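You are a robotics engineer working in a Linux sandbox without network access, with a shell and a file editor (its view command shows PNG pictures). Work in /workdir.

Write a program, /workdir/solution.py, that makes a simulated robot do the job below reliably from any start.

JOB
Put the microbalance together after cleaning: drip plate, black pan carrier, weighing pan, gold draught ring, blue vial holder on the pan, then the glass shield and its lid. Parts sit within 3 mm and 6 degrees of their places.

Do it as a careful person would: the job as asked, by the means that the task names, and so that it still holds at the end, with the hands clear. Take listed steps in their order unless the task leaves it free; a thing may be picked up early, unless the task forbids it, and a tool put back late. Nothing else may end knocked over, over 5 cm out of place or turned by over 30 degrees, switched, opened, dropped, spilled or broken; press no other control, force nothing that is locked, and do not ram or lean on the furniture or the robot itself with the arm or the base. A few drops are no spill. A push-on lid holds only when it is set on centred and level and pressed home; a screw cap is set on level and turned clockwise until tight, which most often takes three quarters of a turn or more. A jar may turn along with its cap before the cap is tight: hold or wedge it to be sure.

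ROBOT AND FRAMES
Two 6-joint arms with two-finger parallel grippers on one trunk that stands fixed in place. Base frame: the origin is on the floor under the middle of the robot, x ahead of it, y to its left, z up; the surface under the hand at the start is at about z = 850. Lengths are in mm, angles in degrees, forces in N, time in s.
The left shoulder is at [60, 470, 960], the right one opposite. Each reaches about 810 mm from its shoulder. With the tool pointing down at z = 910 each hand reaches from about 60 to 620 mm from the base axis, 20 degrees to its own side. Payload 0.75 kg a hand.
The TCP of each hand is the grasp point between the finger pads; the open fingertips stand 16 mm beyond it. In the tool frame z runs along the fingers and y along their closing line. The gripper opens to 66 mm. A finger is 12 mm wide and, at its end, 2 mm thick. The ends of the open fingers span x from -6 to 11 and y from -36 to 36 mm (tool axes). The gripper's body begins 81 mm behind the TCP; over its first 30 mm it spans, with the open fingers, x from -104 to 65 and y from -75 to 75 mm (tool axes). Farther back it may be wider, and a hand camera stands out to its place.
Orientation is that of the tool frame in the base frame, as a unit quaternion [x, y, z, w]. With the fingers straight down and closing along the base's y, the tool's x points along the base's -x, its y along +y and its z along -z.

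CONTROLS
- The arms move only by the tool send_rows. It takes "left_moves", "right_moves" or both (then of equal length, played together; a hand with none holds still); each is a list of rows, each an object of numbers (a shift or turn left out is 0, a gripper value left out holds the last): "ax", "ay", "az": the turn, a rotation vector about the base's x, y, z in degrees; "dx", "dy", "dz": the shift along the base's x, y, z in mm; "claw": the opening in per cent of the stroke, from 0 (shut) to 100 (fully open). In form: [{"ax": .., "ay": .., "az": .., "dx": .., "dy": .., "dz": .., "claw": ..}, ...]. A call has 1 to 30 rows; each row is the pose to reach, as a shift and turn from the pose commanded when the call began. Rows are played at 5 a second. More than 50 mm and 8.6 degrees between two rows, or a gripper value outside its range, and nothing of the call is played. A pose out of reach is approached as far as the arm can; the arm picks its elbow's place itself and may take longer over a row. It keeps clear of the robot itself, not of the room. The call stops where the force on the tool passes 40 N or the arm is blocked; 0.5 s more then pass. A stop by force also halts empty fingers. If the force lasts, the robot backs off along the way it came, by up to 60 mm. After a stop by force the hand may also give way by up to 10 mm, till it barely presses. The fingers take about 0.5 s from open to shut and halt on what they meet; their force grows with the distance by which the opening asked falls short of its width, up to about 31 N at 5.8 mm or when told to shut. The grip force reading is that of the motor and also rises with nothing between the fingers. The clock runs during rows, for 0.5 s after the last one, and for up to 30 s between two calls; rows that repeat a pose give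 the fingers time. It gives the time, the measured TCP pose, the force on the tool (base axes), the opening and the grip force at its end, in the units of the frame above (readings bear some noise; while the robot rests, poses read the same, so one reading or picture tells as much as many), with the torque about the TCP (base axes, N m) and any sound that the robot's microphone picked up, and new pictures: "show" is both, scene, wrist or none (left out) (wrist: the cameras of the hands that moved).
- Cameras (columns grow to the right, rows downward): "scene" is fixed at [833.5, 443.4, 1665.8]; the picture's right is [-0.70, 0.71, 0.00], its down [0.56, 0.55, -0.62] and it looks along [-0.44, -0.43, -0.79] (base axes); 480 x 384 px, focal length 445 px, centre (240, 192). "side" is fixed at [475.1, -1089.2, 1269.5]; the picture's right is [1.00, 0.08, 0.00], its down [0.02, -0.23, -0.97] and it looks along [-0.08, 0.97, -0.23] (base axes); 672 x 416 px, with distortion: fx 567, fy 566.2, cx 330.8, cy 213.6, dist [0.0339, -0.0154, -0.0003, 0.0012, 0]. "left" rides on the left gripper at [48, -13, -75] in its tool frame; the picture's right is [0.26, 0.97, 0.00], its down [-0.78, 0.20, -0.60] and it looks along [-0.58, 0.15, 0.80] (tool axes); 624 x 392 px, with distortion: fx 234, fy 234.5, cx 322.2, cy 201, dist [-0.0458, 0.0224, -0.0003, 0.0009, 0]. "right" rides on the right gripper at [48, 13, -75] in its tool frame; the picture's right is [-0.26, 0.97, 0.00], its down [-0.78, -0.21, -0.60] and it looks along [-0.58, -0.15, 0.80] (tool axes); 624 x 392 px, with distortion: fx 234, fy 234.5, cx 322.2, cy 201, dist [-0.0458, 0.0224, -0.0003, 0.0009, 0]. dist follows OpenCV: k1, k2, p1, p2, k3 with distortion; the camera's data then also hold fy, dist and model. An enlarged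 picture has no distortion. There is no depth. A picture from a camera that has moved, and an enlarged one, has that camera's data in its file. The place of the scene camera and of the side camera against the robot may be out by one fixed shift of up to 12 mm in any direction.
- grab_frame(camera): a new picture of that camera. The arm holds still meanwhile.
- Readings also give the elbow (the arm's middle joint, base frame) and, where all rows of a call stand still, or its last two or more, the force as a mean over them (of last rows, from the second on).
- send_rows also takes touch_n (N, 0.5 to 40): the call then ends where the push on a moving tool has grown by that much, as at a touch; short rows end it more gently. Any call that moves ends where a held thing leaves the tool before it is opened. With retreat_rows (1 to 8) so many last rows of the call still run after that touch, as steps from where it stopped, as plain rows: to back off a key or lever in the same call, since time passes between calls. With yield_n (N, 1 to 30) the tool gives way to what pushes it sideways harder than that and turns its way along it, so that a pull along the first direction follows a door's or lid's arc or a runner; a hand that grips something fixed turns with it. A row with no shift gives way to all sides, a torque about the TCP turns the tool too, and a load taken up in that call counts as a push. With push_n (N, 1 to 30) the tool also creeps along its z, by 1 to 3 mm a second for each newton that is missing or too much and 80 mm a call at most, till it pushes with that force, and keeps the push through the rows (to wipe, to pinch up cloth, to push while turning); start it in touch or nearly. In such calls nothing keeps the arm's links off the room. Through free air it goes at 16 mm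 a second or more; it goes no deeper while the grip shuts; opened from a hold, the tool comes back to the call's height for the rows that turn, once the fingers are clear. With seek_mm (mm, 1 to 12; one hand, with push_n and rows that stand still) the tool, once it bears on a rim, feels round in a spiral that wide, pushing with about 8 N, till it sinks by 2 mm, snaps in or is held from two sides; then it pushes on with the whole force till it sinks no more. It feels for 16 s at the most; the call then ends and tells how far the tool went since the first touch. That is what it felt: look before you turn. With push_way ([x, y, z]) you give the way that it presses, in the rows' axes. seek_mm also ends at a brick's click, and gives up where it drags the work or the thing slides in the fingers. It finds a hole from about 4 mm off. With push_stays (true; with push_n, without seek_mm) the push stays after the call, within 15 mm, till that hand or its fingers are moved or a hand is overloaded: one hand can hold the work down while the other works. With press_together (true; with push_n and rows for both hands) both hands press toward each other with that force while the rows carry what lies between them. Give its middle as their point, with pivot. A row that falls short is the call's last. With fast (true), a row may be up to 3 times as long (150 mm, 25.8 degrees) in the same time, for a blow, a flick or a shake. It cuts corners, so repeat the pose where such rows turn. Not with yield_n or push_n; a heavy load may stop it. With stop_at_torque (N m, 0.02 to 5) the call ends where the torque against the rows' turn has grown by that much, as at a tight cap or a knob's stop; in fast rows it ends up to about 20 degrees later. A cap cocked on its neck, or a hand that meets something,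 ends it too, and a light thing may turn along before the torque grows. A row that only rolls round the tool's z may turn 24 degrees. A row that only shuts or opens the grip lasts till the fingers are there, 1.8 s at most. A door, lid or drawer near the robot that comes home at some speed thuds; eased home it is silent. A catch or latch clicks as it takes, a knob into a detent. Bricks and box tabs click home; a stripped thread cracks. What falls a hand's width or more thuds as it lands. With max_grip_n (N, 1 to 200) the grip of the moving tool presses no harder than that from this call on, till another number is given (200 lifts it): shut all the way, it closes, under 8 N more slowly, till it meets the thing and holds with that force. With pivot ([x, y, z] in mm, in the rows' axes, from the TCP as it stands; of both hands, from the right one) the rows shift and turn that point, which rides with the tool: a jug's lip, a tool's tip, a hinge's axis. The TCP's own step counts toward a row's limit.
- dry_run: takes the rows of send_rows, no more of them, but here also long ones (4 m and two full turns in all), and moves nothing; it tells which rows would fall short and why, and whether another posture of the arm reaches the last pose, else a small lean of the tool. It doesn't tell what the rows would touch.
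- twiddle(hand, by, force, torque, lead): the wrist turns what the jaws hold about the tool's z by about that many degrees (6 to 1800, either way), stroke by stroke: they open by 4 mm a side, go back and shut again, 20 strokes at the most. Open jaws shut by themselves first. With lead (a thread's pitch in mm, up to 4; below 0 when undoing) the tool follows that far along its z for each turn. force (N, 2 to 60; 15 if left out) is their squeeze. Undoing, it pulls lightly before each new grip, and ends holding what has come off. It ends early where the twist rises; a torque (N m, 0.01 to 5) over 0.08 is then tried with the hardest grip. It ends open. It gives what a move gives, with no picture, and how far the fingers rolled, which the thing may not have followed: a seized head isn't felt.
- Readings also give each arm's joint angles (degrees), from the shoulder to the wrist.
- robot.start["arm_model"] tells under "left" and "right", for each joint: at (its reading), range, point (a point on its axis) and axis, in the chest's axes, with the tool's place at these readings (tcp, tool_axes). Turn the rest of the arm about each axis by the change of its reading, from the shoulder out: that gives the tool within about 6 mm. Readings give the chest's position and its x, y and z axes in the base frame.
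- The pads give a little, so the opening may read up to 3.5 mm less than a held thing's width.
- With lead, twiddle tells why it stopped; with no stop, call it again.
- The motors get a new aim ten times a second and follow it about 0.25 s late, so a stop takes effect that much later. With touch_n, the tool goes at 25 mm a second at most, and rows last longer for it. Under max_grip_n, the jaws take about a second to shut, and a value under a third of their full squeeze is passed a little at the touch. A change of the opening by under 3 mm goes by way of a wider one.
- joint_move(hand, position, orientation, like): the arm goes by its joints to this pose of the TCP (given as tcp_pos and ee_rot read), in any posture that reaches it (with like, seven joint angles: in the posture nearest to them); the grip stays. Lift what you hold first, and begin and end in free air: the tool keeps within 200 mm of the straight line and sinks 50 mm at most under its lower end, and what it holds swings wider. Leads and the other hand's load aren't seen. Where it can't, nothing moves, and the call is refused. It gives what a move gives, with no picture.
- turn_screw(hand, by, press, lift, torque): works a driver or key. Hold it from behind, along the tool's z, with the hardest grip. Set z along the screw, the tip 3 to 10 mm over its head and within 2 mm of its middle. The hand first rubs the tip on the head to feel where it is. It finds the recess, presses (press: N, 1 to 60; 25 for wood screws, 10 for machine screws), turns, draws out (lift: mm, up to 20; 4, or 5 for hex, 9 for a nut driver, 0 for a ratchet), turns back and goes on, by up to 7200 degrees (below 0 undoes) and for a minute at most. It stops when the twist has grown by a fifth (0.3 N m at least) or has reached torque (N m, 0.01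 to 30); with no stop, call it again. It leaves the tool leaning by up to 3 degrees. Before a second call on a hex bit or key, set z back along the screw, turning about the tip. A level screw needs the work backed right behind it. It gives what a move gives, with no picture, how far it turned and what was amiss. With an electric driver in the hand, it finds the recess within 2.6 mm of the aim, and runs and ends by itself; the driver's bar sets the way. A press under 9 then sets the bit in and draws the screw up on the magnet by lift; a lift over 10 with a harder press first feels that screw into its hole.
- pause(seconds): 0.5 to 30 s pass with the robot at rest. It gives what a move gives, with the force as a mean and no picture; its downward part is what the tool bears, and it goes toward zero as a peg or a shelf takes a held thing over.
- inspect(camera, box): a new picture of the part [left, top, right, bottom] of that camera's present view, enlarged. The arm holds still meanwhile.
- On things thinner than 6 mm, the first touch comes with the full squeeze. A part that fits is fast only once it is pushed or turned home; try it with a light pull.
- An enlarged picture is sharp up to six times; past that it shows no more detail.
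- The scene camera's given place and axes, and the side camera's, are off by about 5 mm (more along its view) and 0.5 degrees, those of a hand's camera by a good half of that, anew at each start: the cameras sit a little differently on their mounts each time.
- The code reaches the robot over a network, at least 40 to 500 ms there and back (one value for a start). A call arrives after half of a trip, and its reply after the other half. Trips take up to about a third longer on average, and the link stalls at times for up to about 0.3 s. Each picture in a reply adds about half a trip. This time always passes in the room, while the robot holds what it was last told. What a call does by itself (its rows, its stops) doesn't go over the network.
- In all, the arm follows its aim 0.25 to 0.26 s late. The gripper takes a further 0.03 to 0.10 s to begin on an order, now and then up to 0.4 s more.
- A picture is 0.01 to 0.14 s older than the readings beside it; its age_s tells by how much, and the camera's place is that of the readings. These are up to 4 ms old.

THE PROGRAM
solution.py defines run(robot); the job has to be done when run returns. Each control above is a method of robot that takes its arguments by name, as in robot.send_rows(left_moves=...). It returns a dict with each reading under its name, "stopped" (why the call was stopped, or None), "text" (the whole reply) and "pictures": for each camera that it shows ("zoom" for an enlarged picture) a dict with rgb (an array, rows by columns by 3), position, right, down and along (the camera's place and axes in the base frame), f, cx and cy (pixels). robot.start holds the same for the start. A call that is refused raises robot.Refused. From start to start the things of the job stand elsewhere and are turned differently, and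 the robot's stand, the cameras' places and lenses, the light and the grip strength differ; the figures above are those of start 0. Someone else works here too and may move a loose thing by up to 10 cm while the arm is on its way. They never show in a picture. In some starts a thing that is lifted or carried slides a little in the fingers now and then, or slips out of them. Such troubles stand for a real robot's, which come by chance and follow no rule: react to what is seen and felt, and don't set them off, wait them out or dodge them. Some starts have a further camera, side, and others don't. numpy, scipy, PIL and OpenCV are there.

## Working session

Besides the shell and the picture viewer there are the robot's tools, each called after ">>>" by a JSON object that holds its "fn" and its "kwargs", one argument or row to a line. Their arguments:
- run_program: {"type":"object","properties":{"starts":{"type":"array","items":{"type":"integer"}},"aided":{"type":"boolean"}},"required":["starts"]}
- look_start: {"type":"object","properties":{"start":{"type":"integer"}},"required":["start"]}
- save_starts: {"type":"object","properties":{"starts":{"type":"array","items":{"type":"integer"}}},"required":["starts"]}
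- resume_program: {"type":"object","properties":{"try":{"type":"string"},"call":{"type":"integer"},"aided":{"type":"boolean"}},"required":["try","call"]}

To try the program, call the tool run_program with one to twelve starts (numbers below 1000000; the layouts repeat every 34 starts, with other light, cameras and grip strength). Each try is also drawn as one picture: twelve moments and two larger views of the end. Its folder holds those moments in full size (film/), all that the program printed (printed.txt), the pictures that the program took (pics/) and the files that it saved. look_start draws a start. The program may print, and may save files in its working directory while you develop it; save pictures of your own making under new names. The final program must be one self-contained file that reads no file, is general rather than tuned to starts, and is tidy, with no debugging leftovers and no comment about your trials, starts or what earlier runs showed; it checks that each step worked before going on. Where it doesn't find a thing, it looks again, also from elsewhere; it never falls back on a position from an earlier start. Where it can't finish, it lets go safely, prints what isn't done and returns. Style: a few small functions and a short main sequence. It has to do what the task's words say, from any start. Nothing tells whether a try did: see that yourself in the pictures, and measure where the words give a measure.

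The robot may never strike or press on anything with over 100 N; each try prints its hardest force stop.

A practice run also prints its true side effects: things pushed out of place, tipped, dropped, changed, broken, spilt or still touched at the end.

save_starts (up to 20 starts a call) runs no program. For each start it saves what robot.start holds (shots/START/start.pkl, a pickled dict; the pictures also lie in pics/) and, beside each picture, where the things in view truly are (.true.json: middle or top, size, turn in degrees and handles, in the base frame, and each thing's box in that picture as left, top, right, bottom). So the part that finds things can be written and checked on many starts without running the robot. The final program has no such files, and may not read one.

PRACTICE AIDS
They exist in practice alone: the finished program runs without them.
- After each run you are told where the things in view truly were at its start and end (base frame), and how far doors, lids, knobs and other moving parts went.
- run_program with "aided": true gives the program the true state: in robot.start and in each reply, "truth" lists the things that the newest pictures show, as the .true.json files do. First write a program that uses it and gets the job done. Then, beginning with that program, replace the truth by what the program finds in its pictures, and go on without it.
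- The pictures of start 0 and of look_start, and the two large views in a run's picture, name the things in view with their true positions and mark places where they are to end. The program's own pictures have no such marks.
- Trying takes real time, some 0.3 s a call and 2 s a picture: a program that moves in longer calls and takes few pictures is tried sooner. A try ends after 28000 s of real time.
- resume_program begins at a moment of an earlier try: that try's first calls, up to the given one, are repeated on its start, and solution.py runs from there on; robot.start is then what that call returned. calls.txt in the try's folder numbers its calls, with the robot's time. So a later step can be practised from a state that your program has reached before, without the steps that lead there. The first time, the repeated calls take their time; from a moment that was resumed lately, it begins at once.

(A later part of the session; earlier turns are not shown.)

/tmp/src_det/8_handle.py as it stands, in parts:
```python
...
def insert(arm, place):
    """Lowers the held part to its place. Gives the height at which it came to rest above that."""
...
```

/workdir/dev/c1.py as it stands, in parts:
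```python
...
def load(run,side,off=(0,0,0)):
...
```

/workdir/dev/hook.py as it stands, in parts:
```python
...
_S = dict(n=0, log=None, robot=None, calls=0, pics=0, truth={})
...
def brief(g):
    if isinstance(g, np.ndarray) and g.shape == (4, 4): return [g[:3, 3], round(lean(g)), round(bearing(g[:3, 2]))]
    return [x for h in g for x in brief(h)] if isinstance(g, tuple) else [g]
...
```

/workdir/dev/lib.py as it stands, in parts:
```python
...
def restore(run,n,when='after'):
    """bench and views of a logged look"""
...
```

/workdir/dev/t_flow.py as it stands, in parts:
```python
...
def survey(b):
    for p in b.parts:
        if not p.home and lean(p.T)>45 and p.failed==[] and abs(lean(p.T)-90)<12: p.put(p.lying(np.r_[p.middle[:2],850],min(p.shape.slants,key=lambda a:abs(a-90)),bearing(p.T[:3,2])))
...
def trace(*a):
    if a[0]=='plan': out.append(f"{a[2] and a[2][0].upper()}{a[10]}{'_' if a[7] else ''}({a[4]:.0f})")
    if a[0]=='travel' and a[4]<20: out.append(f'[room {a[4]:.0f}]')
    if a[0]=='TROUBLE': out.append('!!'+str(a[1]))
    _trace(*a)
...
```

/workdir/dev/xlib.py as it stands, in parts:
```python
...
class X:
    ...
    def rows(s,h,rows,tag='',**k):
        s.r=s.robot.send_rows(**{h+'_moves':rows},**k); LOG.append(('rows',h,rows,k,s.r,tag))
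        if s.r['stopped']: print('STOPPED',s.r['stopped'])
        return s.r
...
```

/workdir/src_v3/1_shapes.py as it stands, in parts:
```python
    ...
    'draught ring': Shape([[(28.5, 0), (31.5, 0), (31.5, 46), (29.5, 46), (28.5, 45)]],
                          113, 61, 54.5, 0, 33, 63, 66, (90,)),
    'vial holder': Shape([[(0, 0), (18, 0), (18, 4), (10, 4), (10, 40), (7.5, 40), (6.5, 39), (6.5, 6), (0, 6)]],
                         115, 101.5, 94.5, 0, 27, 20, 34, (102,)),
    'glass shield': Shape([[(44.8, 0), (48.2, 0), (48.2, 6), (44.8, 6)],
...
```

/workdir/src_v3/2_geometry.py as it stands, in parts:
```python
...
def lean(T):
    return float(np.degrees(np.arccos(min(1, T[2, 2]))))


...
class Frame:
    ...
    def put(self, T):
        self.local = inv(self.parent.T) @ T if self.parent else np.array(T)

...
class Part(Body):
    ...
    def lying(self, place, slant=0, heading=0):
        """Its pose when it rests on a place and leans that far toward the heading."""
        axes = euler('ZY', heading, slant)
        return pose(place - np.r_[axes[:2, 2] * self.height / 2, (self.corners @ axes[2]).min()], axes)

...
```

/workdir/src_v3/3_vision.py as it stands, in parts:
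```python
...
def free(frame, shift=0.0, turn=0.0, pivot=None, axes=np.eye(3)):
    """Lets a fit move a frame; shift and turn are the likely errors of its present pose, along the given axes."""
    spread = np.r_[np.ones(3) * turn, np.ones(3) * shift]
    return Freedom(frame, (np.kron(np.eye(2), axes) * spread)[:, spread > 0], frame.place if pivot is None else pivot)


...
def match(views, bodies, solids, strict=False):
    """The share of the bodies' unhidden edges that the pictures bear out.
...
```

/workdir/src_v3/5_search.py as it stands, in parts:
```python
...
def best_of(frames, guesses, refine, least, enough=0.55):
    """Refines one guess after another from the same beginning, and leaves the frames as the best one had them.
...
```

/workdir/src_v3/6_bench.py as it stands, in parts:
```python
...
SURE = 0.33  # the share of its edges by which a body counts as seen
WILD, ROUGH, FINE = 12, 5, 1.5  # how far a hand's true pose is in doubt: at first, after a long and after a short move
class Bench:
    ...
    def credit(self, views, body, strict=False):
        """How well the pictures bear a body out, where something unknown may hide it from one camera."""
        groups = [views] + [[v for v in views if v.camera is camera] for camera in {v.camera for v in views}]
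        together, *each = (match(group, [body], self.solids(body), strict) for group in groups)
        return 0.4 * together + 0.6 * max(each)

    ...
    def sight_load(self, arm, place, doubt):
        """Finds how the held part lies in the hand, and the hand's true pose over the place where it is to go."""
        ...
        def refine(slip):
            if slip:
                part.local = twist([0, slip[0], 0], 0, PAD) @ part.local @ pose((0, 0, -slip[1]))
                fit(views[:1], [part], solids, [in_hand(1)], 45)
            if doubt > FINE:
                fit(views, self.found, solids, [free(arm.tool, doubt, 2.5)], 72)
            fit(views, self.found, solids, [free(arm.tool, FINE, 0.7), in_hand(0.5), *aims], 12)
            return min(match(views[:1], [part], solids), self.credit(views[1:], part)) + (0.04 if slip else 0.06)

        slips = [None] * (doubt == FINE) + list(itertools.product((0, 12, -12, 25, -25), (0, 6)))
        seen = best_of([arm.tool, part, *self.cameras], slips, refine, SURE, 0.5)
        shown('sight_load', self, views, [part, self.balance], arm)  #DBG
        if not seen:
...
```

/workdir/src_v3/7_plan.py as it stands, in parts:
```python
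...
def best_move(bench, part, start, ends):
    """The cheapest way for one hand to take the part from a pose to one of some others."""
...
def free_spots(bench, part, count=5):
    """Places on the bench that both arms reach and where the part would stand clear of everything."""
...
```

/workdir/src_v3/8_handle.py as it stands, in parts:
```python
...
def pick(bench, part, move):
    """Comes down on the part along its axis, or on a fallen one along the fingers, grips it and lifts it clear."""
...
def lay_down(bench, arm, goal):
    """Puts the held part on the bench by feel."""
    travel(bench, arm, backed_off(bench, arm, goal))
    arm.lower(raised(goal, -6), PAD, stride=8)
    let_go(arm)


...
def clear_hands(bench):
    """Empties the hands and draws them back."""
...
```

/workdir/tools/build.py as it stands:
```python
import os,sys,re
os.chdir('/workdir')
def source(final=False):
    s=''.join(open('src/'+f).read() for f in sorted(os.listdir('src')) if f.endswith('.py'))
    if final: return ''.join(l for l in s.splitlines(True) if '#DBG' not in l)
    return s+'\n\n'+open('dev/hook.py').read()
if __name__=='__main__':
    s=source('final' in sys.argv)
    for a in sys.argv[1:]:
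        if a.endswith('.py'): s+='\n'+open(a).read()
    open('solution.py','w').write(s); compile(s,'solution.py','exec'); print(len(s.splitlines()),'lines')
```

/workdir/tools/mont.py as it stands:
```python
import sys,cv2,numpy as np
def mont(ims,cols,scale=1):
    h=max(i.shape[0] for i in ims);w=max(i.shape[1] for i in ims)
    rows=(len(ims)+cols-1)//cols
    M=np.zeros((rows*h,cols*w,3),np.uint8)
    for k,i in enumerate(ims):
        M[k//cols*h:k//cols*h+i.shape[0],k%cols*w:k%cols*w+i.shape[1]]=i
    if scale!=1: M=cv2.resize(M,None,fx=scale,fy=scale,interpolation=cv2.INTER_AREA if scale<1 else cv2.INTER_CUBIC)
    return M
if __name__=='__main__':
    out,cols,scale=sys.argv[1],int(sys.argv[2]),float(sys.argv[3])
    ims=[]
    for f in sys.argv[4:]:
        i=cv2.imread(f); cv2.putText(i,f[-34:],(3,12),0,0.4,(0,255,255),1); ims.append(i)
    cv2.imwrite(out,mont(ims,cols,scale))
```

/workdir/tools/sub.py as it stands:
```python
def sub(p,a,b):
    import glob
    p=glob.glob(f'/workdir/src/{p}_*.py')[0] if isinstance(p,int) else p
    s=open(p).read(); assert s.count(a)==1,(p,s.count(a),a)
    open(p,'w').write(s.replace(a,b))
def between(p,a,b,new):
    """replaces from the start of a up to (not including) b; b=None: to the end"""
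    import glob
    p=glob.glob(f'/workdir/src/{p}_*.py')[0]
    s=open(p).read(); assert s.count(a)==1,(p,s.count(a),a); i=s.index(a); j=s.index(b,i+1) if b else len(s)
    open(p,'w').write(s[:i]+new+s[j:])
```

View /workdir/view/a.png

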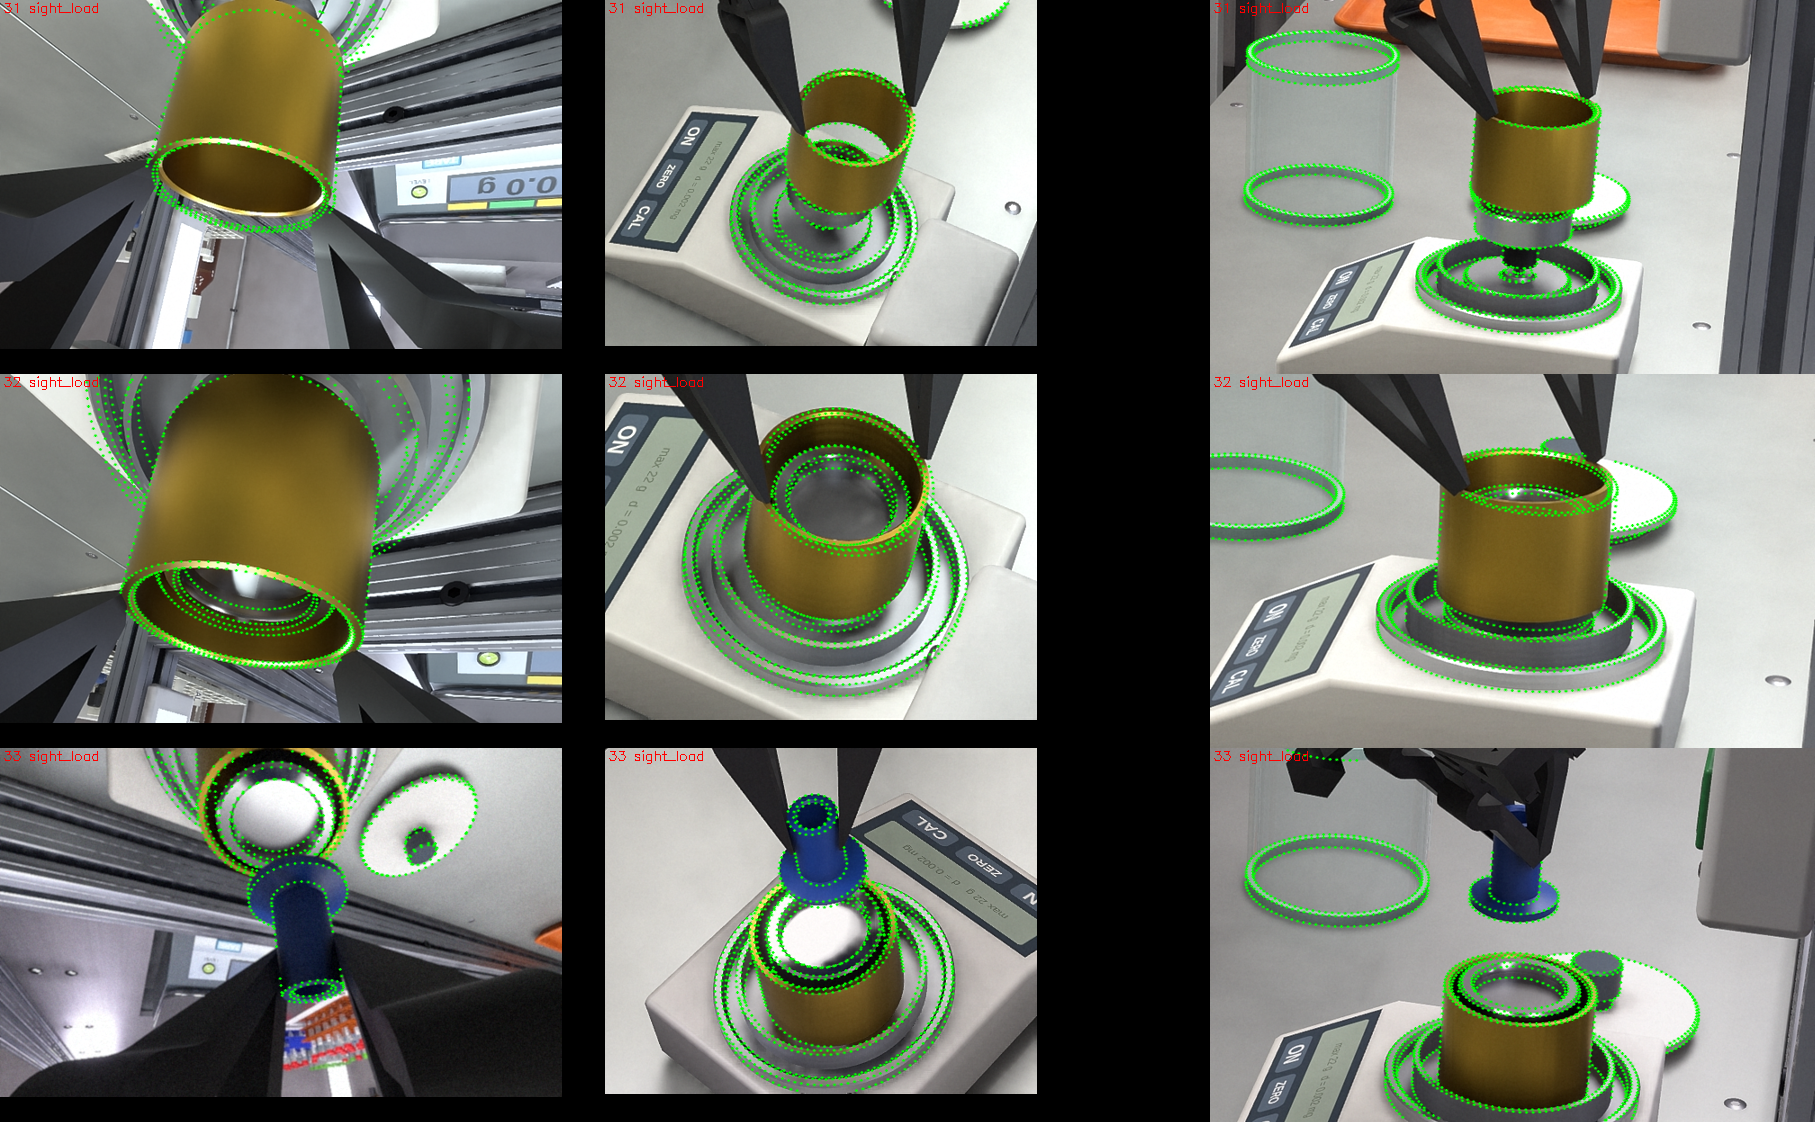

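```bash
cd /workdir && cat > /tmp/ed.py <<'E'
import sys; sys.path.insert(0,'/workdir/tools')
from sub import *
sub(6,'''            return min(match(views[:1], [part], solids), self.credit(views[1:], part)) + (0.04 if slip else 0.06)

        slips = [None] * (doubt == FINE) + list(itertools.product((0, 12, -12, 25, -25), (0, 6)))
        seen = best_of([arm.tool, part, *self.cameras], slips, refine, SURE, 0.5)
''','''            worse, better = sorted([match(views[:1], [part], solids), self.credit(views[1:], part)])
            return 0.7 * worse + 0.3 * better + (0.02 if slip else 0.04)

        slips = [None] * (doubt == FINE) + list(itertools.product((0, 12, -12, 25, -25), (0, 7, 14)))
        seen = best_of([arm.tool, part, *self.cameras], slips, refine, SURE, 0.57)
''')
E
python /tmp/ed.py; cat > dev/t_load.py <<'E'
exec(open('/workdir/dev/lib.py').read())
cv2.setNumThreads(1)
# repeats logged sight_load looks: run/n ...
_pk.dump=lambda *a:None
import builtins,io
for a in sys.argv[1:]:
    run,n=a.split('/'); b,V,st=restore(run,int(n),'before'); side,doubt,place=st['before']['args']
    arm=[x for x in b.arms if x.side==side][0]; _S['truth']=st['truth']; _S['log']=io.StringIO()
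    b.close_ups=lambda *a:(V,[free(c,turn=0.02) for c in b.cameras])
    _o=builtins.open; open=lambda f,*a:_o(os.devnull,*a) if f.startswith('look') else _o(f,*a)
    t=time.process_time()
    try: b.sight_load(arm,place,doubt)
    except Trouble as e: print(e)
    L=_S['log'].getvalue().splitlines()
    print(a,[l.split()[-1] for l in L[:-1]],'%.0fs'%(time.process_time()-t)); print('   ',L[-1][20:])
E
python dev/t_load.py 013_start25/31 013_start25/32 013_start25/33 013_start22/33 013_start22/35 013_start22/19; python - <<'E'
import pickle
for n,kw,r in pickle.load(open('/workdir/runs/013_start25/rows.pkl','rb')):
    if 196<=n<=216: print(n,len(kw.get('left_moves',[])),r['time_s'],r['left_tcp_pos'],r['left_gripper_width'],r['left_grip_force'])
E
```

```text
013_start25/31 ['0.37', '0.38', '0.76'] 13s
     ring:0.73,0.71,0.76 balance:0.63,0.67,0.64 bias [ 4.9  3.4 -5.3] [ 1.2 -0.1 -1.5] part [  3.2   3.3 108.3] lean 1.6 pad [-0.5 -0.2 49.6] tilt 41.5 roll 0.1 TRUE [  3.5   2.5 108. ] 2
013_start25/32 ['0.45', '0.51', '0.52', '0.52', '0.42', '0.41', '0.5', '0.43', '0.42', '0.17', '0.2', '0.15', '0.19', '0.16', '0.18', '0.18'] 23s
     ring:0.74,0.42,0.27 balance:0.21,0.68,0.72 bias [ 4.1  4.2 -3. ] [ 1.4  4.4 -1.6] part [-1.6  2.2 66.2] lean 2.4 pad [-0.5 -0.2 49.5] tilt 41.4 roll 0.1 TRUE [-1.7  0.6 68. ] 2
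013_start25/33 ['0.6'] 1s
     ring:0.71,0.52,0.37 balance:0.18,0.69,0.70 bias [ 3.8  3.7 -3.6] [ 1.3  3.  -1.4] part [-1.1  0.5 55.1] lean 0.8 pad [-0.6 -0.2 49.5] tilt 43.6 roll 0.1 TRUE [-0.7 -0.9 56. ] 3
013_start22/33 ['0.43', '0.22', '0.09', '0.43', '0.23', '0.08', '0.43', '0.26', '0.1', '0.13', '0.11', '0.1', '0.14', '0.14', '0.09'] 68s
     holder:0.35,0.56,0.49 balance:0.47,0.73,0.75 bias [ 7.7 -0.2 -5.8] [-0.5  0.3 -1.4] part [ -5.4   0.7 139.9] lean 0.8 pad [ 1.7  0.3 26.5] tilt 34.5 roll 0.1 TRUE [ -5.9   0.3 140. ] 1
013_start22/35 ['0.45', '0.43', '0.23', '0.18', '0.24', '0.2', '0.08', '0.43', '0.23', '0.1', '0.19', '0.29', '0.06', '0.16', '0.19', '0.08'] 22s
     holder:0.36,0.56,0.40 balance:0.52,0.74,0.73 bias [ 8.3 -0.4 -5.5] [-0.6  0.2 -1.3] part [ 0.3  0.2 94.6] lean 0.5 pad [ 1.9  0.1 26.4] tilt 36.0 roll 0.4 TRUE [-0.1 -0.2 95. ] 1
013_start22/19 ['0.5', '0.5', '0.15', '0.5', '0.5', '0.15', '0.51', '0.16', '0.15', '0.27', '0.19', '0.19', '0.17', '0.18', '0.13'] 81s
     pan:0.40,0.61,0.71 balance:0.47,0.69,0.69 bias [ 7.9 -0.5 -5.4] [-0.5  0.3 -1.3] part [  1.8  -2.6 118.1] lean 0.3 pad [0.7 0.1 8.4] tilt 35.1 roll 0.0 TRUE [  2.   -3.  118.5] 0
196 7 328.5 [296.4, -155.1, 900.6] 65.9 0.2
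197 6 330.3 [295.4, -155.4, 895.2] 65.9 0.0
198 4 331.7 [295.7, -153.7, 889.6] 65.9 0.0
199 3 333.1 [296.0, -153.5, 889.7] 61.0 32.8
200 9 335.5 [295.6, -153.1, 917.6] 60.7 32.9
201 30 343.0 [514.5, 20.9, 1018.8] 60.7 32.5
202 7 345.0 [533.0, 44.3, 1018.6] 60.7 33.3
206 5 376.3 [528.2, 42.4, 1022.6] 60.7 32.9
207 8 378.5 [528.7, 42.7, 1011.1] 60.7 32.8
208 6 380.3 [528.4, 43.1, 1002.2] 60.7 33.0
209 8 382.6 [527.5, 43.2, 989.9] 60.7 33.0
210 6 384.4 [527.2, 44.1, 981.6] 60.7 33.3
211 5 386.0 [527.6, 43.3, 980.6] 60.7 33.5
212 4 387.4 [526.8, 43.6, 978.1] 60.7 33.0
216 5 398.2 [526.1, 43.8, 973.9] 60.7 32.7
```

```bash
cd /workdir && cat > /tmp/ed.py <<'E'
import sys; sys.path.insert(0,'/workdir/tools')
from sub import *
sub(1,"113, 61, 54.5, 0, 33, 63, 66,","113, 61, 54.5, 0, 26, 63, 66,")
sub(1,"115, 101.5, 94.5, 0, 27, 20, 34,","115, 101.5, 94.5, 0, 23, 20, 34,")
E
python /tmp/ed.py; cat > dev/x_topple.py <<'E'
# practice only: lays some parts on their sides, forgets them, then runs the program
_main, _Bench = _run, Bench
def _run(robot):
    global Bench
    bench = _Bench(robot); clear_hands(bench); survey(bench)
    R = np.random.default_rng(int(sum(t['yaw'] for t in _S['truth'].values() if 'yaw' in t)) % 1000)
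    chosen = [bench.parts[i] for i in (1, 4, (3, 5)[R.integers(2)])]
    for part in chosen:
        try:
            h = R.uniform(0, 360)
            moves = [best_move(bench, part, part.T, [part.lying(spot, 90, a) for a in h + np.arange(0, 360, 30)])
                     for spot in [part.place] + free_spots(bench, part, 3)]
            move = min(moves, key=lambda m: m.cost)
            trace('plan', part.name, move.arm.side, 'cost', round(move.cost, 1), 'to', *brief(move.end @ inv(move.grip)), 'tilt', round(180 - lean(move.grip)), 'from', *brief(part.T))
            if move.cost > 100: continue
            T = part.T
            pick(bench, part, move); lay_down(bench, move.arm, move.end); clear_hands(bench)
            part.put(T); survey(bench)
        except Trouble as e:
            trace('TROUBLE setup', e); clear_hands(bench); survey(bench)
    trace('SETUP DONE')
    Bench = lambda robot: bench
    _main(robot)
E
python tools/build.py dev/x_topple.py; (python dev/t_flow.py -t 3 5 > /tmp/a.txt & python dev/t_flow.py 21 26 32 > /tmp/b.txt; wait; cat /tmp/a.txt /tmp/b.txt)
```

```text
1277 lines
 3 180 90 90 102 90 L30(2) R130_(80) R40(24) L20(0) L50(68) L20(0) R40(25) L20(0) L90_(80) R60(51) L20(0) L60(34) L20(0) L20(0) | rows 2441 calls 305 63s travel 1.1s
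 5 180 180 90 102 90 L30(12) R130_(81) R40(23) L20(0) R135_(82) R40(29) L30(1) L60(48) L20(0) R90_(74) L70_(73) R60(51) L20(0) L60(35) L20(0) L20(0) | rows 2710 calls 342 74s travel 1.3s
21 R20(16) L30(1) L30(1) L30(6) R35(20) L35(2) L35(5) L40(5) L40(5) | rows 1563 calls 199 33s travel 1.0s
26 L35(2) L30(2) L30(2) L40(4) R45(8) L35(3) L35(3) | rows 1282 calls 160 23s travel 1.1s
32 R20(16) L30(1) R55(14) [room 16] L20(0) L30(1) L30(2) L30(1) L30(2) | rows 1468 calls 179 29s travel 1.2s
```

>>> {"fn": "run_program", "kwargs": {
  "starts": [0,2,3,17,21,26],
  "aided": true
}}

```text
start 0: the program ran to its end; ended at 4542 s after 1532 calls; force stops 0; side effects: none; picture: runs/014_start0/film.png
truly, at the start (base frame, mm): drip plate middle [595.0, -114.0, 857.0], turned -144.0 degrees; pan carrier middle [322.0, 300.0, 862.0], turned 116.0 degrees; weighing pan middle [360.0, -23.0, 857.0], turned 88.0 degrees; draught ring middle [404.0, -178.0, 873.0], turned 69.0 degrees; vial holder middle [356.0, 50.0, 870.0], turned 85.0 degrees; glass shield middle [431.0, 239.0, 900.0], turned 111.0 degrees; shield lid middle [583.0, 318.0, 866.0], turned -129.0 degrees; microbalance middle [555.0, 90.0, 893.0], turned -90.0 degrees; cell light button middle [658.0, -110.0, 1140.0], slid to -0.0 (shut 0.0, open 2.0)
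truly, at the end (base frame, mm): drip plate middle [583.0, 90.0, 909.0], turned -164.0 degrees; pan carrier middle [583.0, 90.0, 930.0], turned 178.0 degrees; weighing pan middle [584.0, 89.0, 944.0], turned 102.0 degrees; draught ring middle [583.0, 91.0, 928.0], turned 84.0 degrees; vial holder middle [336.0, 44.0, 864.0], turned -36.0 degrees; glass shield middle [346.0, 245.0, 900.0], turned -23.0 degrees; shield lid middle [583.0, 318.0, 866.0], turned -129.0 degrees; microbalance middle [555.0, 90.0, 893.0], turned -90.0 degrees; cell light button middle [658.0, -110.0, 1140.0], slid to -0.0 (shut 0.0, open 2.0)
truly, parts that move: cell light button slides from 0 (shut) to 2 (open) mm: -0 at the start, -0 to -0 on the way, -0 at the end; top drawer slides from 0 (shut) to 475 (open) mm: 0 at the start, 0 to 0 on the way, 0 at the end; tare key slides from 0 (shut) to 2 (open) mm: -0 at the start, -0 to -0 on the way, -0 at the end; second drawer slides from 0 (shut) to 475 (open) mm: 0 at the start, 0 to 0 on the way, 0 at the end; scale power key slides from 0 (shut) to 2 (open) mm: -0 at the start, -0 to -0 on the way, -0 at the end
the drip plate is not where it was
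the left hand does not come to its goal
the left hand does not come to its goal
the left hand does not come to its goal
Not in place: vial holder, glass shield, shield lid
calls 1532 pics 547 real 6936 cpu 2096

start 2: the program ran to its end; ended at 918 s after 542 calls; force stops 0; side effects: none; picture: runs/014_start2/film.png
truly, at the start (base frame, mm): drip plate middle [502.0, -27.0, 857.0], turned -6.0 degrees; pan carrier middle [270.0, 324.0, 862.0], turned 154.0 degrees; weighing pan middle [261.0, 129.0, 857.0], turned 70.0 degrees; draught ring middle [394.0, -36.0, 873.0], turned -140.0 degrees; vial holder middle [347.0, 53.0, 870.0], turned 102.0 degrees; glass shield middle [281.0, 440.0, 900.0], turned 74.0 degrees; shield lid middle [459.0, 400.0, 866.0], turned 103.0 degrees; microbalance middle [455.0, 190.0, 893.0], turned -90.0 degrees; tube cap middle [715.0, -63.0, 967.0], turned -140.0 degrees
truly, at the end (base frame, mm): drip plate middle [483.0, 190.0, 909.0], turned 54.0 degrees; pan carrier middle [483.0, 190.0, 930.0], turned 96.0 degrees; weighing pan middle [484.0, 189.0, 944.0], turned 115.0 degrees; draught ring middle [483.0, 190.0, 928.0], turned -110.0 degrees; vial holder middle [484.0, 189.0, 965.0], turned 5.0 degrees; glass shield middle [483.0, 190.0, 952.0], turned 49.0 degrees; shield lid middle [483.0, 189.0, 1011.0], turned 89.0 degrees; microbalance middle [455.0, 190.0, 893.0], turned -90.0 degrees
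truly, parts that move: top drawer slides from 0 (shut) to 475 (open) mm: 0 at the start, 0 to 0 on the way, 0 at the end; second drawer slides from 0 (shut) to 475 (open) mm: 0 at the start, 0 to 0 on the way, 0 at the end; tare key slides from 0 (shut) to 2 (open) mm: -0 at the start, -0 to -0 on the way, -0 at the end; scale power key slides from 0 (shut) to 2 (open) mm: -0 at the start, -0 to -0 on the way, -0 at the end; vortex mixer key slides from 0 (shut) to 2 (open) mm: -0 at the start, -0 to -0 on the way, -0 at the end
stopped in row 11 (left hand): the held thing left the tool; the commanded pose is now the measured one
The balance is put together.
calls 542 pics 252 real 1585 cpu 282

start 3: the program ran to its end; ended at 1095 s after 567 calls; force stops 0; side effects: none; picture: runs/014_start3/film.png
truly, at the start (base frame, mm): drip plate middle [489.0, -23.0, 857.0], turned -28.0 degrees; pan carrier middle [278.0, 63.0, 862.0], turned -169.0 degrees; weighing pan middle [265.0, 176.0, 857.0], turned -81.0 degrees; draught ring middle [354.0, 5.0, 873.0], turned -178.0 degrees; vial holder middle [343.0, 81.0, 870.0], turned -152.0 degrees; glass shield middle [323.0, 385.0, 900.0], turned -112.0 degrees; shield lid middle [479.0, 421.0, 866.0], turned -5.0 degrees; microbalance middle [455.0, 190.0, 893.0], turned -90.0 degrees
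truly, at the end (base frame, mm): drip plate middle [483.0, 190.0, 909.0], turned -9.0 degrees; pan carrier middle [483.0, 190.0, 930.0], turned -130.0 degrees; weighing pan middle [483.0, 191.0, 944.0], turned -82.0 degrees; draught ring middle [483.0, 190.0, 928.0], turned 93.0 degrees; vial holder middle [483.0, 191.0, 965.0], turned -32.0 degrees; glass shield middle [483.0, 190.0, 952.0], turned -145.0 degrees; shield lid middle [483.0, 190.0, 1011.0], turned -37.0 degrees; microbalance middle [455.0, 190.0, 893.0], turned -90.0 degrees; top drawer middle [419.0, -275.0, 736.0], slid to 0.0 (shut 0.0, open 475.0); vortex mixer key middle [659.0, -385.0, 876.0], slid to -0.0 (shut 0.0, open 2.0)
truly, parts that move: top drawer slides from 0 (shut) to 475 (open) mm: 0 at the start, 0 to 0 on the way, 0 at the end; vortex mixer key slides from 0 (shut) to 2 (open) mm: -0 at the start, -0 to -0 on the way, -0 at the end; cell light button slides from 0 (shut) to 2 (open) mm: -0 at the start, -0 to -0 on the way, -0 at the end; tare key slides from 0 (shut) to 2 (open) mm: -0 at the start, -0 to -0 on the way, -0 at the end; scale power key slides from 0 (shut) to 2 (open) mm: -0 at the start, -0 to -0 on the way, -0 at the end
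the drip plate is not where it was
the vial holder is not where it was
the vial holder is not where it was
the vial holder is not where it was
The balance is put together.
calls 567 pics 277 real 1867 cpu 332

start 17: the program ran to its end; ended at 1971 s after 820 calls; force stops 0; side effects: none; picture: runs/014_start17/film.png
truly, at the start (base frame, mm): drip plate middle [556.0, -103.0, 857.0], turned -6.0 degrees; pan carrier middle [353.0, -102.0, 862.0], turned -78.0 degrees; weighing pan middle [445.0, -128.0, 857.0], turned 109.0 degrees; draught ring middle [431.0, -36.0, 873.0], turned 14.0 degrees; vial holder middle [345.0, 62.0, 870.0], turned -37.0 degrees; glass shield middle [403.0, 306.0, 900.0], turned 169.0 degrees; shield lid middle [531.0, 282.0, 866.0], turned -97.0 degrees; microbalance middle [555.0, 90.0, 893.0], turned -90.0 degrees; cell light button middle [658.0, -110.0, 1140.0], slid to -0.0 (shut 0.0, open 2.0)
truly, at the end (base frame, mm): drip plate middle [583.0, 90.0, 909.0], turned 26.0 degrees; pan carrier middle [583.0, 90.0, 930.0], turned -38.0 degrees; weighing pan middle [583.0, 90.0, 944.0], turned 110.0 degrees; draught ring middle [583.0, 89.0, 928.0], turned -12.0 degrees; vial holder middle [583.0, 90.0, 965.0], turned 62.0 degrees; glass shield middle [583.0, 90.0, 952.0], turned -167.0 degrees; shield lid middle [583.0, 90.0, 1011.0], turned -67.0 degrees; top drawer middle [519.0, -375.0, 736.0], slid to 0.0 (shut 0.0, open 475.0)
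truly, parts that move: cell light button slides from 0 (shut) to 2 (open) mm: -0 at the start, -0 to -0 on the way, -0 at the end; top drawer slides from 0 (shut) to 475 (open) mm: 0 at the start, 0 to 0 on the way, 0 at the end; second drawer slides from 0 (shut) to 475 (open) mm: 0 at the start, 0 to 0 on the way, 0 at the end; scale power key slides from 0 (shut) to 2 (open) mm: -0 at the start, -0 to -0 on the way, -0 at the end; tare key slides from 0 (shut) to 2 (open) mm: -0 at the start, -0 to -0 on the way, -0 at the end
the left hand does not come to its goal
The balance is put together.
calls 820 pics 337 real 3092 cpu 648

start 21: the program ran to its end; ended at 1323 s after 655 calls; force stops 0; side effects: none; picture: runs/014_start21/film.png
truly, at the start (base frame, mm): drip plate middle [475.0, -163.0, 857.0], turned 14.0 degrees; pan carrier middle [380.0, -37.0, 862.0], turned 11.0 degrees; weighing pan middle [495.0, 224.0, 857.0], turned 167.0 degrees; draught ring middle [592.0, -51.0, 873.0], turned -1.0 degrees; vial holder middle [407.0, 154.0, 870.0], turned 172.0 degrees; glass shield middle [379.0, 263.0, 900.0], turned 108.0 degrees; shield lid middle [609.0, 335.0, 866.0], turned -154.0 degrees; microbalance middle [555.0, 90.0, 893.0], turned -90.0 degrees
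truly, at the end (base frame, mm): drip plate middle [583.0, 90.0, 909.0], turned 46.0 degrees; pan carrier middle [583.0, 90.0, 930.0], turned 118.0 degrees; weighing pan middle [583.0, 90.0, 944.0], turned -120.0 degrees; draught ring middle [583.0, 90.0, 928.0], turned 71.0 degrees; vial holder middle [584.0, 90.0, 965.0], turned 141.0 degrees; glass shield middle [583.0, 90.0, 952.0], turned 87.0 degrees; shield lid middle [583.0, 90.0, 1011.0], turned 163.0 degrees
truly, parts that move: cell light button slides from 0 (shut) to 2 (open) mm: -0 at the start, -0 to -0 on the way, -0 at the end; vortex mixer key slides from 0 (shut) to 2 (open) mm: -0 at the start, -0 to -0 on the way, -0 at the end; vortex cup slides from 0 (shut) to 3 (open) mm: -0 at the start, -0 to -0 on the way, -0 at the end; top drawer slides from 0 (shut) to 475 (open) mm: 0 at the start, 0 to 0 on the way, 0 at the end; scale power key slides from 0 (shut) to 2 (open) mm: -0 at the start, -0 to -0 on the way, -0 at the end; tare key slides from 0 (shut) to 2 (open) mm: -0 at the start, -0 to -0 on the way, -0 at the end
the pan carrier does not go home
the pan carrier cannot be made out in the hand
the vial holder cannot be made out in the hand
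The balance is put together.
calls 655 pics 304 real 2140 cpu 399

start 26: the program ran to its end; ended at 2031 s after 943 calls; force stops 0; side effects: none; picture: runs/014_start26/film.png
truly, at the start (base frame, mm): drip plate middle [315.0, -164.0, 857.0], turned 89.0 degrees; pan carrier middle [352.0, 115.0, 862.0], turned 87.0 degrees; weighing pan middle [313.0, 24.0, 857.0], turned 51.0 degrees; draught ring middle [421.0, -122.0, 873.0], turned 57.0 degrees; vial holder middle [526.0, -97.0, 870.0], turned 145.0 degrees; glass shield middle [346.0, 262.0, 900.0], turned -75.0 degrees; shield lid middle [513.0, 241.0, 866.0], turned -169.0 degrees; microbalance middle [505.0, 40.0, 893.0], turned -90.0 degrees; cell light button middle [608.0, -160.0, 1140.0], slid to -0.0 (shut 0.0, open 2.0)
truly, at the end (base frame, mm): drip plate middle [534.0, 40.0, 909.0], turned 136.0 degrees; pan carrier middle [533.0, 40.0, 930.0], turned 65.0 degrees; weighing pan middle [534.0, 39.0, 944.0], turned 51.0 degrees; draught ring middle [533.0, 39.0, 928.0], turned 91.0 degrees; vial holder middle [285.0, 56.0, 870.0], turned 125.0 degrees; glass shield middle [346.0, 262.0, 900.0], turned -75.0 degrees; shield lid middle [513.0, 241.0, 866.0], turned -169.0 degrees
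truly, parts that move: cell light button slides from 0 (shut) to 2 (open) mm: -0 at the start, -0 to -0 on the way, -0 at the end; top drawer slides from 0 (shut) to 475 (open) mm: 0 at the start, 0 to 0 on the way, 0 at the end; vortex mixer key slides from 0 (shut) to 2 (open) mm: -0 at the start, -0 to -0 on the way, -0 at the end; vortex cup slides from 0 (shut) to 3 (open) mm: -0 at the start, -0 to -0 on the way, -0 at the end; second drawer slides from 0 (shut) to 475 (open) mm: 0 at the start, 0 to 0 on the way, 0 at the end; tare key slides from 0 (shut) to 2 (open) mm: -0 at the start, -0 to -0 on the way, -0 at the end; scale power key slides from 0 (shut) to 2 (open) mm: -0 at the start, -0 to -0 on the way, -0 at the end
the pan carrier is not where it was
the vial holder is not where it was
the vial holder is not where it was
the vial holder is not where it was
the vial holder is not where it was
the vial holder is not where it was
the vial holder is not where it was
the vial holder is not where it was
the vial holder is not where it was
the vial holder is not where it was
the vial holder is not where it was
the vial holder is not where it was
the vial holder is not where it was
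the vial holder is not where it was
the left hand does not come to its goal
Not in place: vial holder, glass shield, shield lid
calls 943 pics 418 real 3246 cpu 846
```

```bash
cd /workdir; python dev/digest.py 014 2 3 | cut -c1-420 | grep -v "^\[[0-9]*\] \(plate\|lid\|pan\) .*=> True"
```

```text
== 014_start2

[14] carrier L50 LAY c11 sight_hand2.68 P3.78 s1 P4.80 s4 G36.4 s4 <<32 MOVED pan carrier [287.0, 324.0, 876.0] [287.0, 323.0, 869.0] 91>> s2 <<35 MOVED pan carrier [287.0, 323.0, 869.0] [289.0, 337.0, 863.0] 58>> <<44 found pan carrier True [289.2 340.3 857.1] 58 -75 TRUE [[289.0, 337.0, 863.0], 58]>>
[44] holder R55 LAY c10 sight_hand6.60 P7.60x2 s1 P8.64 s7 G17.8 s3 <<65 MOVED vial holder [254.0, -39.0, 876.0] [255.0, -37.0, 871.0] 92>> s1 <<66 MOVED vial holder [255.0, -37.0, 871.0] [254.0, -38.0, 867.0] 92>> s2 <<69 MOVED vial holder [255.0, -38.0, 867.0] [253.0, -35.0, 864.0] 102>> <<79 found vial holder True [261.7 -60.7 867.9] 102 108 TRUE [[253.0, -35.0, 864.0], 102]>>
[79] shield L45 LAY c8 P10.81 s1 P11.82 s4 <<89 MOVED glass shield [281.0, 440.0, 900.0] [276.0, 442.0, 902.0] 3>> G3.3 s4 <<95 MOVED glass shield [289.0, 440.0, 914.0] [289.0, 440.0, 906.0] 86>> s1 <<96 MOVED glass shield [289.0, 440.0, 906.0] [287.0, 440.0, 899.0] 89>> <<98 MOVED glass shield [287.0, 440.0, 897.0] [316.0, 503.0, 900.0] 0>> <<106 SETUP DONE>>
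[161] carrier L30 RELAY FROM58 c17 P21.76 s1 P22.80 s4 G36.6 L23.74(-0.1,-186.1,15 l0 t31) s4 L24.79(5.1,-180.3,9 l0 t31) s3 <<187 MOVED pan carrier [486.0, 8.0, 865.0] [486.0, 9.0, 862.0] 1>> L25.76(4.2,-181.7,0 l1 t31)
[202] carrier L20 c0 P27.67 s1 P28.78 s3 G36.8 L29.69(-2.5,-3.7,118 l0 t20) s4 L30.77(-0.1,0.4,92 l1 t20) s5 L31.76(-0.3,0.2,69 l0 t21) R32.70 => True [-0.2 0. -0. ] 0.1
[289] ring L20 c0 P41.71 s1 P42.77 s7 G61.3 L43.75(-2.8,-1.9,130 l1 t21) s6 L44.81(0.4,-0.4,68 l1 t21) s7 L45.79(-0.4,0.1,55 l1 t21) R46.77 => True [-0.4 0.2 -0. ] 0.1
[342] holder L90 LAY FROM102 c73 P48.65 s1 P49.63 s4 G18.4 <<353 MOVED vial holder [254.0, -35.0, 865.0] [253.0, -22.0, 864.0] 102>> <<353 STOPPED stopped in row 11 (left hand): the held thing left the tool; the commanded pose is now the measured on>> <<353 TROUBLE stopped in row 11 (left hand): the held thing left the tool; the commanded pose is now the measured on>> <<365 found vial holder True [248.2 -45.6 868.5] 
[365] holder L60 RELAY FROM103 c59 P51.62 s1 P52.54 s5 G18.4 L53.61(-242.7,-242.7,30 l4 t58) s5 L54.63(-246.9,-231.7,10 l2 t58) s2 L55.65(-247.8,-231.8,0 l0 t57)
[406] holder L20 c0 P57.70 s1 P58.71 s5 G18.8 L59.60(-4.8,-4.5,129 l1 t21) s4 L60.61(-0.4,0.3,108 l0 t21) s4 L61.64(-0.2,-0.8,95 l1 t21) R62.67 => True [ 0.3 -1. 0.4] 0.4
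[451] shield L20 c0 P64.73 s1 P65.79 s5 G2.4 L66.79(3.8,-1.6,127 l2 t22) s6 L67.80(-1.4,0.1,66 l0 t22) s4 L68.82(-0.4,0.4,52 l0 t23) R69.82 => True [-0.5 0.4 0. ] 0.1
== 014_start3

[14] carrier L55 LAY c10 sight_hand2.59 P3.15x4 <<19 TROUBLE setup the pan carrier is not where it was>>
[28] holder L50 LAY c12 P5.69x2 s1 P6.63 s5 G18.9 s4 <<46 MOVED vial holder [224.0, 21.0, 875.0] [223.0, 19.0, 872.0] 85>> s3 <<50 MOVED vial holder [223.0, 19.0, 869.0] [223.0, 18.0, 864.0] 102>> <<60 found vial holder True [242.3 36.7 867.3] 101 -138 TRUE [[223.0, 18.0, 864.0], 102]>>
[60] ring R55 LAY c10 sight_hand8.58 P9.71 s1 P10.74 s6 G61.6 s4 <<81 MOVED draught ring [283.0, -70.0, 893.0] [283.0, -69.0, 890.0] 89>> s1 <<82 MOVED draught ring [283.0, -69.0, 890.0] [284.0, -69.0, 883.0] 91>> <<83 MOVED draught ring [284.0, -69.0, 883.0] [282.0, -71.0, 881.0] 90>> <<93 found draught ring True [281.2 -42.7 881.4] 89 -72 TRUE [[284.0, -70.0, 882.0], 90]>> <<93 SETUP DONE>>
[101] plate L20 c0 P13.25x2 <<105 TROUBLE the drip plate is not where it was>>
[164] carrier L20 c0 P22.65 s1 P23.64 s3 G36.3 L24.65(6.8,-2.4,115 l1 t20) s4 L25.69(1.2,1.0,93 l1 t20) s7 L26.66(0.1,0.2,68 l0 t20) R27.65 => True [0.3 0.1 0.1] 0.1
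[255] ring R40 RELAY FROM89 c26 P36.66 s1 P37.72 s6 G61.2 L38.74(-226.0,-270.6,30 l3 t40) s4 L39.74(-232.5,-278.4,9 l0 t40) s2 L40.69(-234.2,-279.5,0 l0 t40)
[295] ring L20 c0 P42.64 s1 P43.70 s5 G61.2 L44.68(8.3,-4.9,125 l1 t20) s8 L45.75(-0.1,-0.0,68 l1 t20) s6 L46.72(-0.4,-0.3,55 l0 t21) R47.70 => True [-0.3 0.1 0. ] 0.1
[347] holder L60 RELAY FROM101 c44 P49.21x2 <<351 TROUBLE the vial holder is not where it was>>
[361] holder L60 RELAY FROM101 c47 P51.08 <<365 TROUBLE the vial holder is not where it was>>
[375] holder L60 RELAY FROM101 c56 P53.19x3 <<379 TROUBLE the vial holder is not where it was>>
[389] holder R60 RELAY FROM101 c59 P55.65x2 s1 P56.56 s5 G17.9 L57.58(-151.5,-185.7,31 l1 t58) s3 L58.57(-146.8,-192.2,8 l0 t59) s2 L59.61(-146.9,-192.2,0 l0 t58)
[429] holder L20 c0 P61.63 s1 P62.62 s5 G18.9 L63.52x15(4.6,-4.5,127 l1 t20) s3 L64.51x16(0.2,0.7,109 l0 t21) s5 L65.48x16(0.3,0.6,95 l2 t20) R66.59 => True [0.4 0.5 0.5] 0.6
[474] shield L20 c0 P68.74 s1 P69.71 s4 G2.5 L70.77(-0.9,11.6,119 l2 t21) s7 L71.73(1.6,0.9,68 l1 t21) s6 L72.77(0.5,-0.3,53 l1 t21) R73.75 => True [ 0.3 -0.2 0.2] 0.1
```

```bash
cd /workdir && python dev/digest.py 014 0 | cut -c1-400 | grep -v "^\[[0-9]*\] \(plate\|lid\|pan\) .*=> True" | head -22
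```

```text
== 014_start0

[14] carrier L55 LAY c11 sight_hand2.65 P3.10x4 <<19 TROUBLE setup the pan carrier is not where it was>>
[28] holder L55 LAY c11 P5.78x4 s1 P6.69 s5 G18.5 s6 <<49 MOVED vial holder [318.0, 91.0, 872.0] [313.0, 83.0, 864.0] 104>> <<59 found vial holder True [313.1 108.4 868. ] 103 -102 TRUE [[313.0, 83.0, 864.0], 104]>>
[59] shield L45 LAY c9 P8.73 s1 P9.72 s4 <<69 MOVED glass shield [431.0, 239.0, 900.0] [427.0, 240.0, 901.0] 1>> G4.0 s5 <<78 MOVED glass shield [374.0, 191.0, 908.0] [373.0, 195.0, 898.0] 90>> <<79 MOVED pan carrier [322.0, 300.0, 862.0] [316.0, 315.0, 862.0] 0>> <<79 MOVED glass shield [373.0, 195.0, 898.0] [346.0, 245.0, 900.0] 0>> <<87 SETUP DONE>>
[95] plate R20 RELAY c16 sight_hand12.55x2 <<99 MOVED drip plate [595.0, -114.0, 857.0] [608.0, -33.0, 857.0] 0>> P13.07x2 <<100 TROUBLE the drip plate is not where it was>> <<109 found drip plate True [605.3 -27.1 850. ] 0 0 TRUE [[608.0, -33.0, 857.0], 0]>>
[109] plate R40 RELAY c21 P15.63 s1 P16.65 s3 G1.0 L17.61(-114.7,-160.8,32 l2 t40) s4 L18.67(-113.9,-157.2,9 l2 t40) s3 L19.69(-113.1,-158.7,0 l0 t40)
[192] carrier L30 c3 P28.72 s1 P29.79 s3 G36.3 L30.67(1.9,16.7,112 l5 t31) s4 L31.71(0.1,0.6,92 l0 t31) s5 L32.67(0.0,-0.2,69 l0 t31) R33.67 => True [-0.1 -0. -0.1] 0.0
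[278] ring L50 c11 P42.71 s1 P43.79 s5 G61.1 L44.70(4.1,-6.6,134 l1 t52) s8 L45.77(-0.1,-1.4,68 l2 t52) s7 L46.73(0.1,0.5,56 l2 t52) R47.70 => True [-0.1 0.8 -0.1] 0.1
[331] holder L60 RELAY FROM103 c61 P49.65 s1 P50.70 s12 <<354 TROUBLE the left hand does not come to its goal>>
[364] holder L60 RELAY FROM103 c64 P52.66 s1 P53.72 s12 <<382 TROUBLE the left hand does not come to its goal>>
[392] holder R70 LAY FROM103 c72 P55.56 s1 P56.59 s4 G17.5 s5 <<410 MOVED vial holder [337.0, 48.0, 871.0] [336.0, 48.0, 868.0] 90>> s2 <<413 MOVED vial holder [336.0, 48.0, 868.0] [335.0, 42.0, 864.0] 102>> <<424 found vial holder True [342.7 63.6 868. ] 102 -124 TRUE [[335.0, 42.0, 864.0], 102]>>
[424] holder L60 RELAY FROM102 c65 P58.66 s1 P59.67 s12 <<442 TROUBLE the left hand does not come to its goal>>
[452] holder R70 LAY FROM102 c73 P61.66 s1 P62.63 s4 G18.5 s5 <<470 MOVED vial holder [338.0, 47.0, 872.0] [338.0, 49.0, 867.0] 90>> s2 <<473 MOVED vial holder [339.0, 50.0, 867.0] [337.0, 46.0, 864.0] 102>> <<484 found vial holder True [343.2 67.8 867.9] 102 -121 TRUE [[337.0, 46.0, 864.0], 102]>>
[484] holder R70 LAY FROM102 c73 P64.66 s1 P65.64 s4 G18.5 s7 <<504 MOVED vial holder [339.0, 51.0, 867.0] [335.0, 47.0, 864.0] 103>> <<515 found vial holder True [341.4 68.4 867.4] 102 -118 TRUE [[336.0, 47.0, 864.0], 104]>>
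[515] holder R70 LAY FROM102 c72 P67.46x2 s1 P68.61 s4 G17.5 s5 <<532 MOVED vial holder [340.0, 53.0, 872.0] [340.0, 53.0, 868.0] 90>> s2 <<535 MOVED vial holder [340.0, 53.0, 867.0] [337.0, 49.0, 864.0] 104>> <<546 found vial holder True [344. 70. 868.2] 104 -122 TRUE [[337.0, 49.0, 864.0], 104]>>
[546] holder R70 LAY FROM104 c76 P70.66 s1 P71.64 s4 G17.5 s5 <<563 MOVED vial holder [339.0, 51.0, 873.0] [339.0, 51.0, 868.0] 90>> s2 <<566 MOVED vial holder [340.0, 52.0, 868.0] [338.0, 44.0, 864.0] 102>> <<577 found vial holder True [345.1 65.8 867.9] 102 -123 TRUE [[338.0, 44.0, 864.0], 102]>>
[577] holder R70 LAY FROM102 c73 P73.64 s1 P74.64 s5 G18.2 s9 <<600 MOVED vial holder [338.0, 52.0, 867.0] [335.0, 47.0, 864.0] 104>> <<602 MOVED vial holder [335.0, 47.0, 864.0] [338.0, 45.0, 864.0] 102>> <<611 found vial holder True [344.7 66.9 867.9] 102 -122 TRUE [[338.0, 45.0, 864.0], 102]>>
[611] holder R70 LAY FROM102 c73 P76.64 s1 P77.64 s5 G18.5 s6 <<631 MOVED vial holder [339.0, 51.0, 868.0] [337.0, 46.0, 864.0] 102>> <<642 found vial holder True [343.5 68.3 867.8] 103 -121 TRUE [[337.0, 46.0, 864.0], 102]>>
[642] holder R70 LAY FROM103 c73 P79.65 s1 P80.64 s7 G18.5 s4 <<661 MOVED vial holder [340.0, 51.0, 873.0] [340.0, 51.0, 869.0] 88>> s4 <<666 MOVED vial holder [338.0, 50.0, 867.0] [336.0, 47.0, 864.0] 104>> <<677 found vial holder True [341.8 68.7 868. ] 103 -119 TRUE [[336.0, 47.0, 864.0], 104]>>
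[677] holder R70 LAY FROM103 c74 P82.64 s1 P83.64 s5 G17.5 s6 <<697 MOVED vial holder [340.0, 49.0, 868.0] [337.0, 44.0, 864.0] 104>> <<708 found vial holder True [343.1 65.5 868.1] 104 -121 TRUE [[337.0, 44.0, 864.0], 104]>>
[708] holder R70 LAY FROM104 c75 P85.66 s1 P86.63 s5 G17.8 s6 <<728 MOVED vial holder [340.0, 49.0, 867.0] [337.0, 44.0, 864.0] 104>> <<739 found vial holder True [343.6 65.9 868.2] 104 -121 TRUE [[337.0, 44.0, 864.0], 104]>>
```

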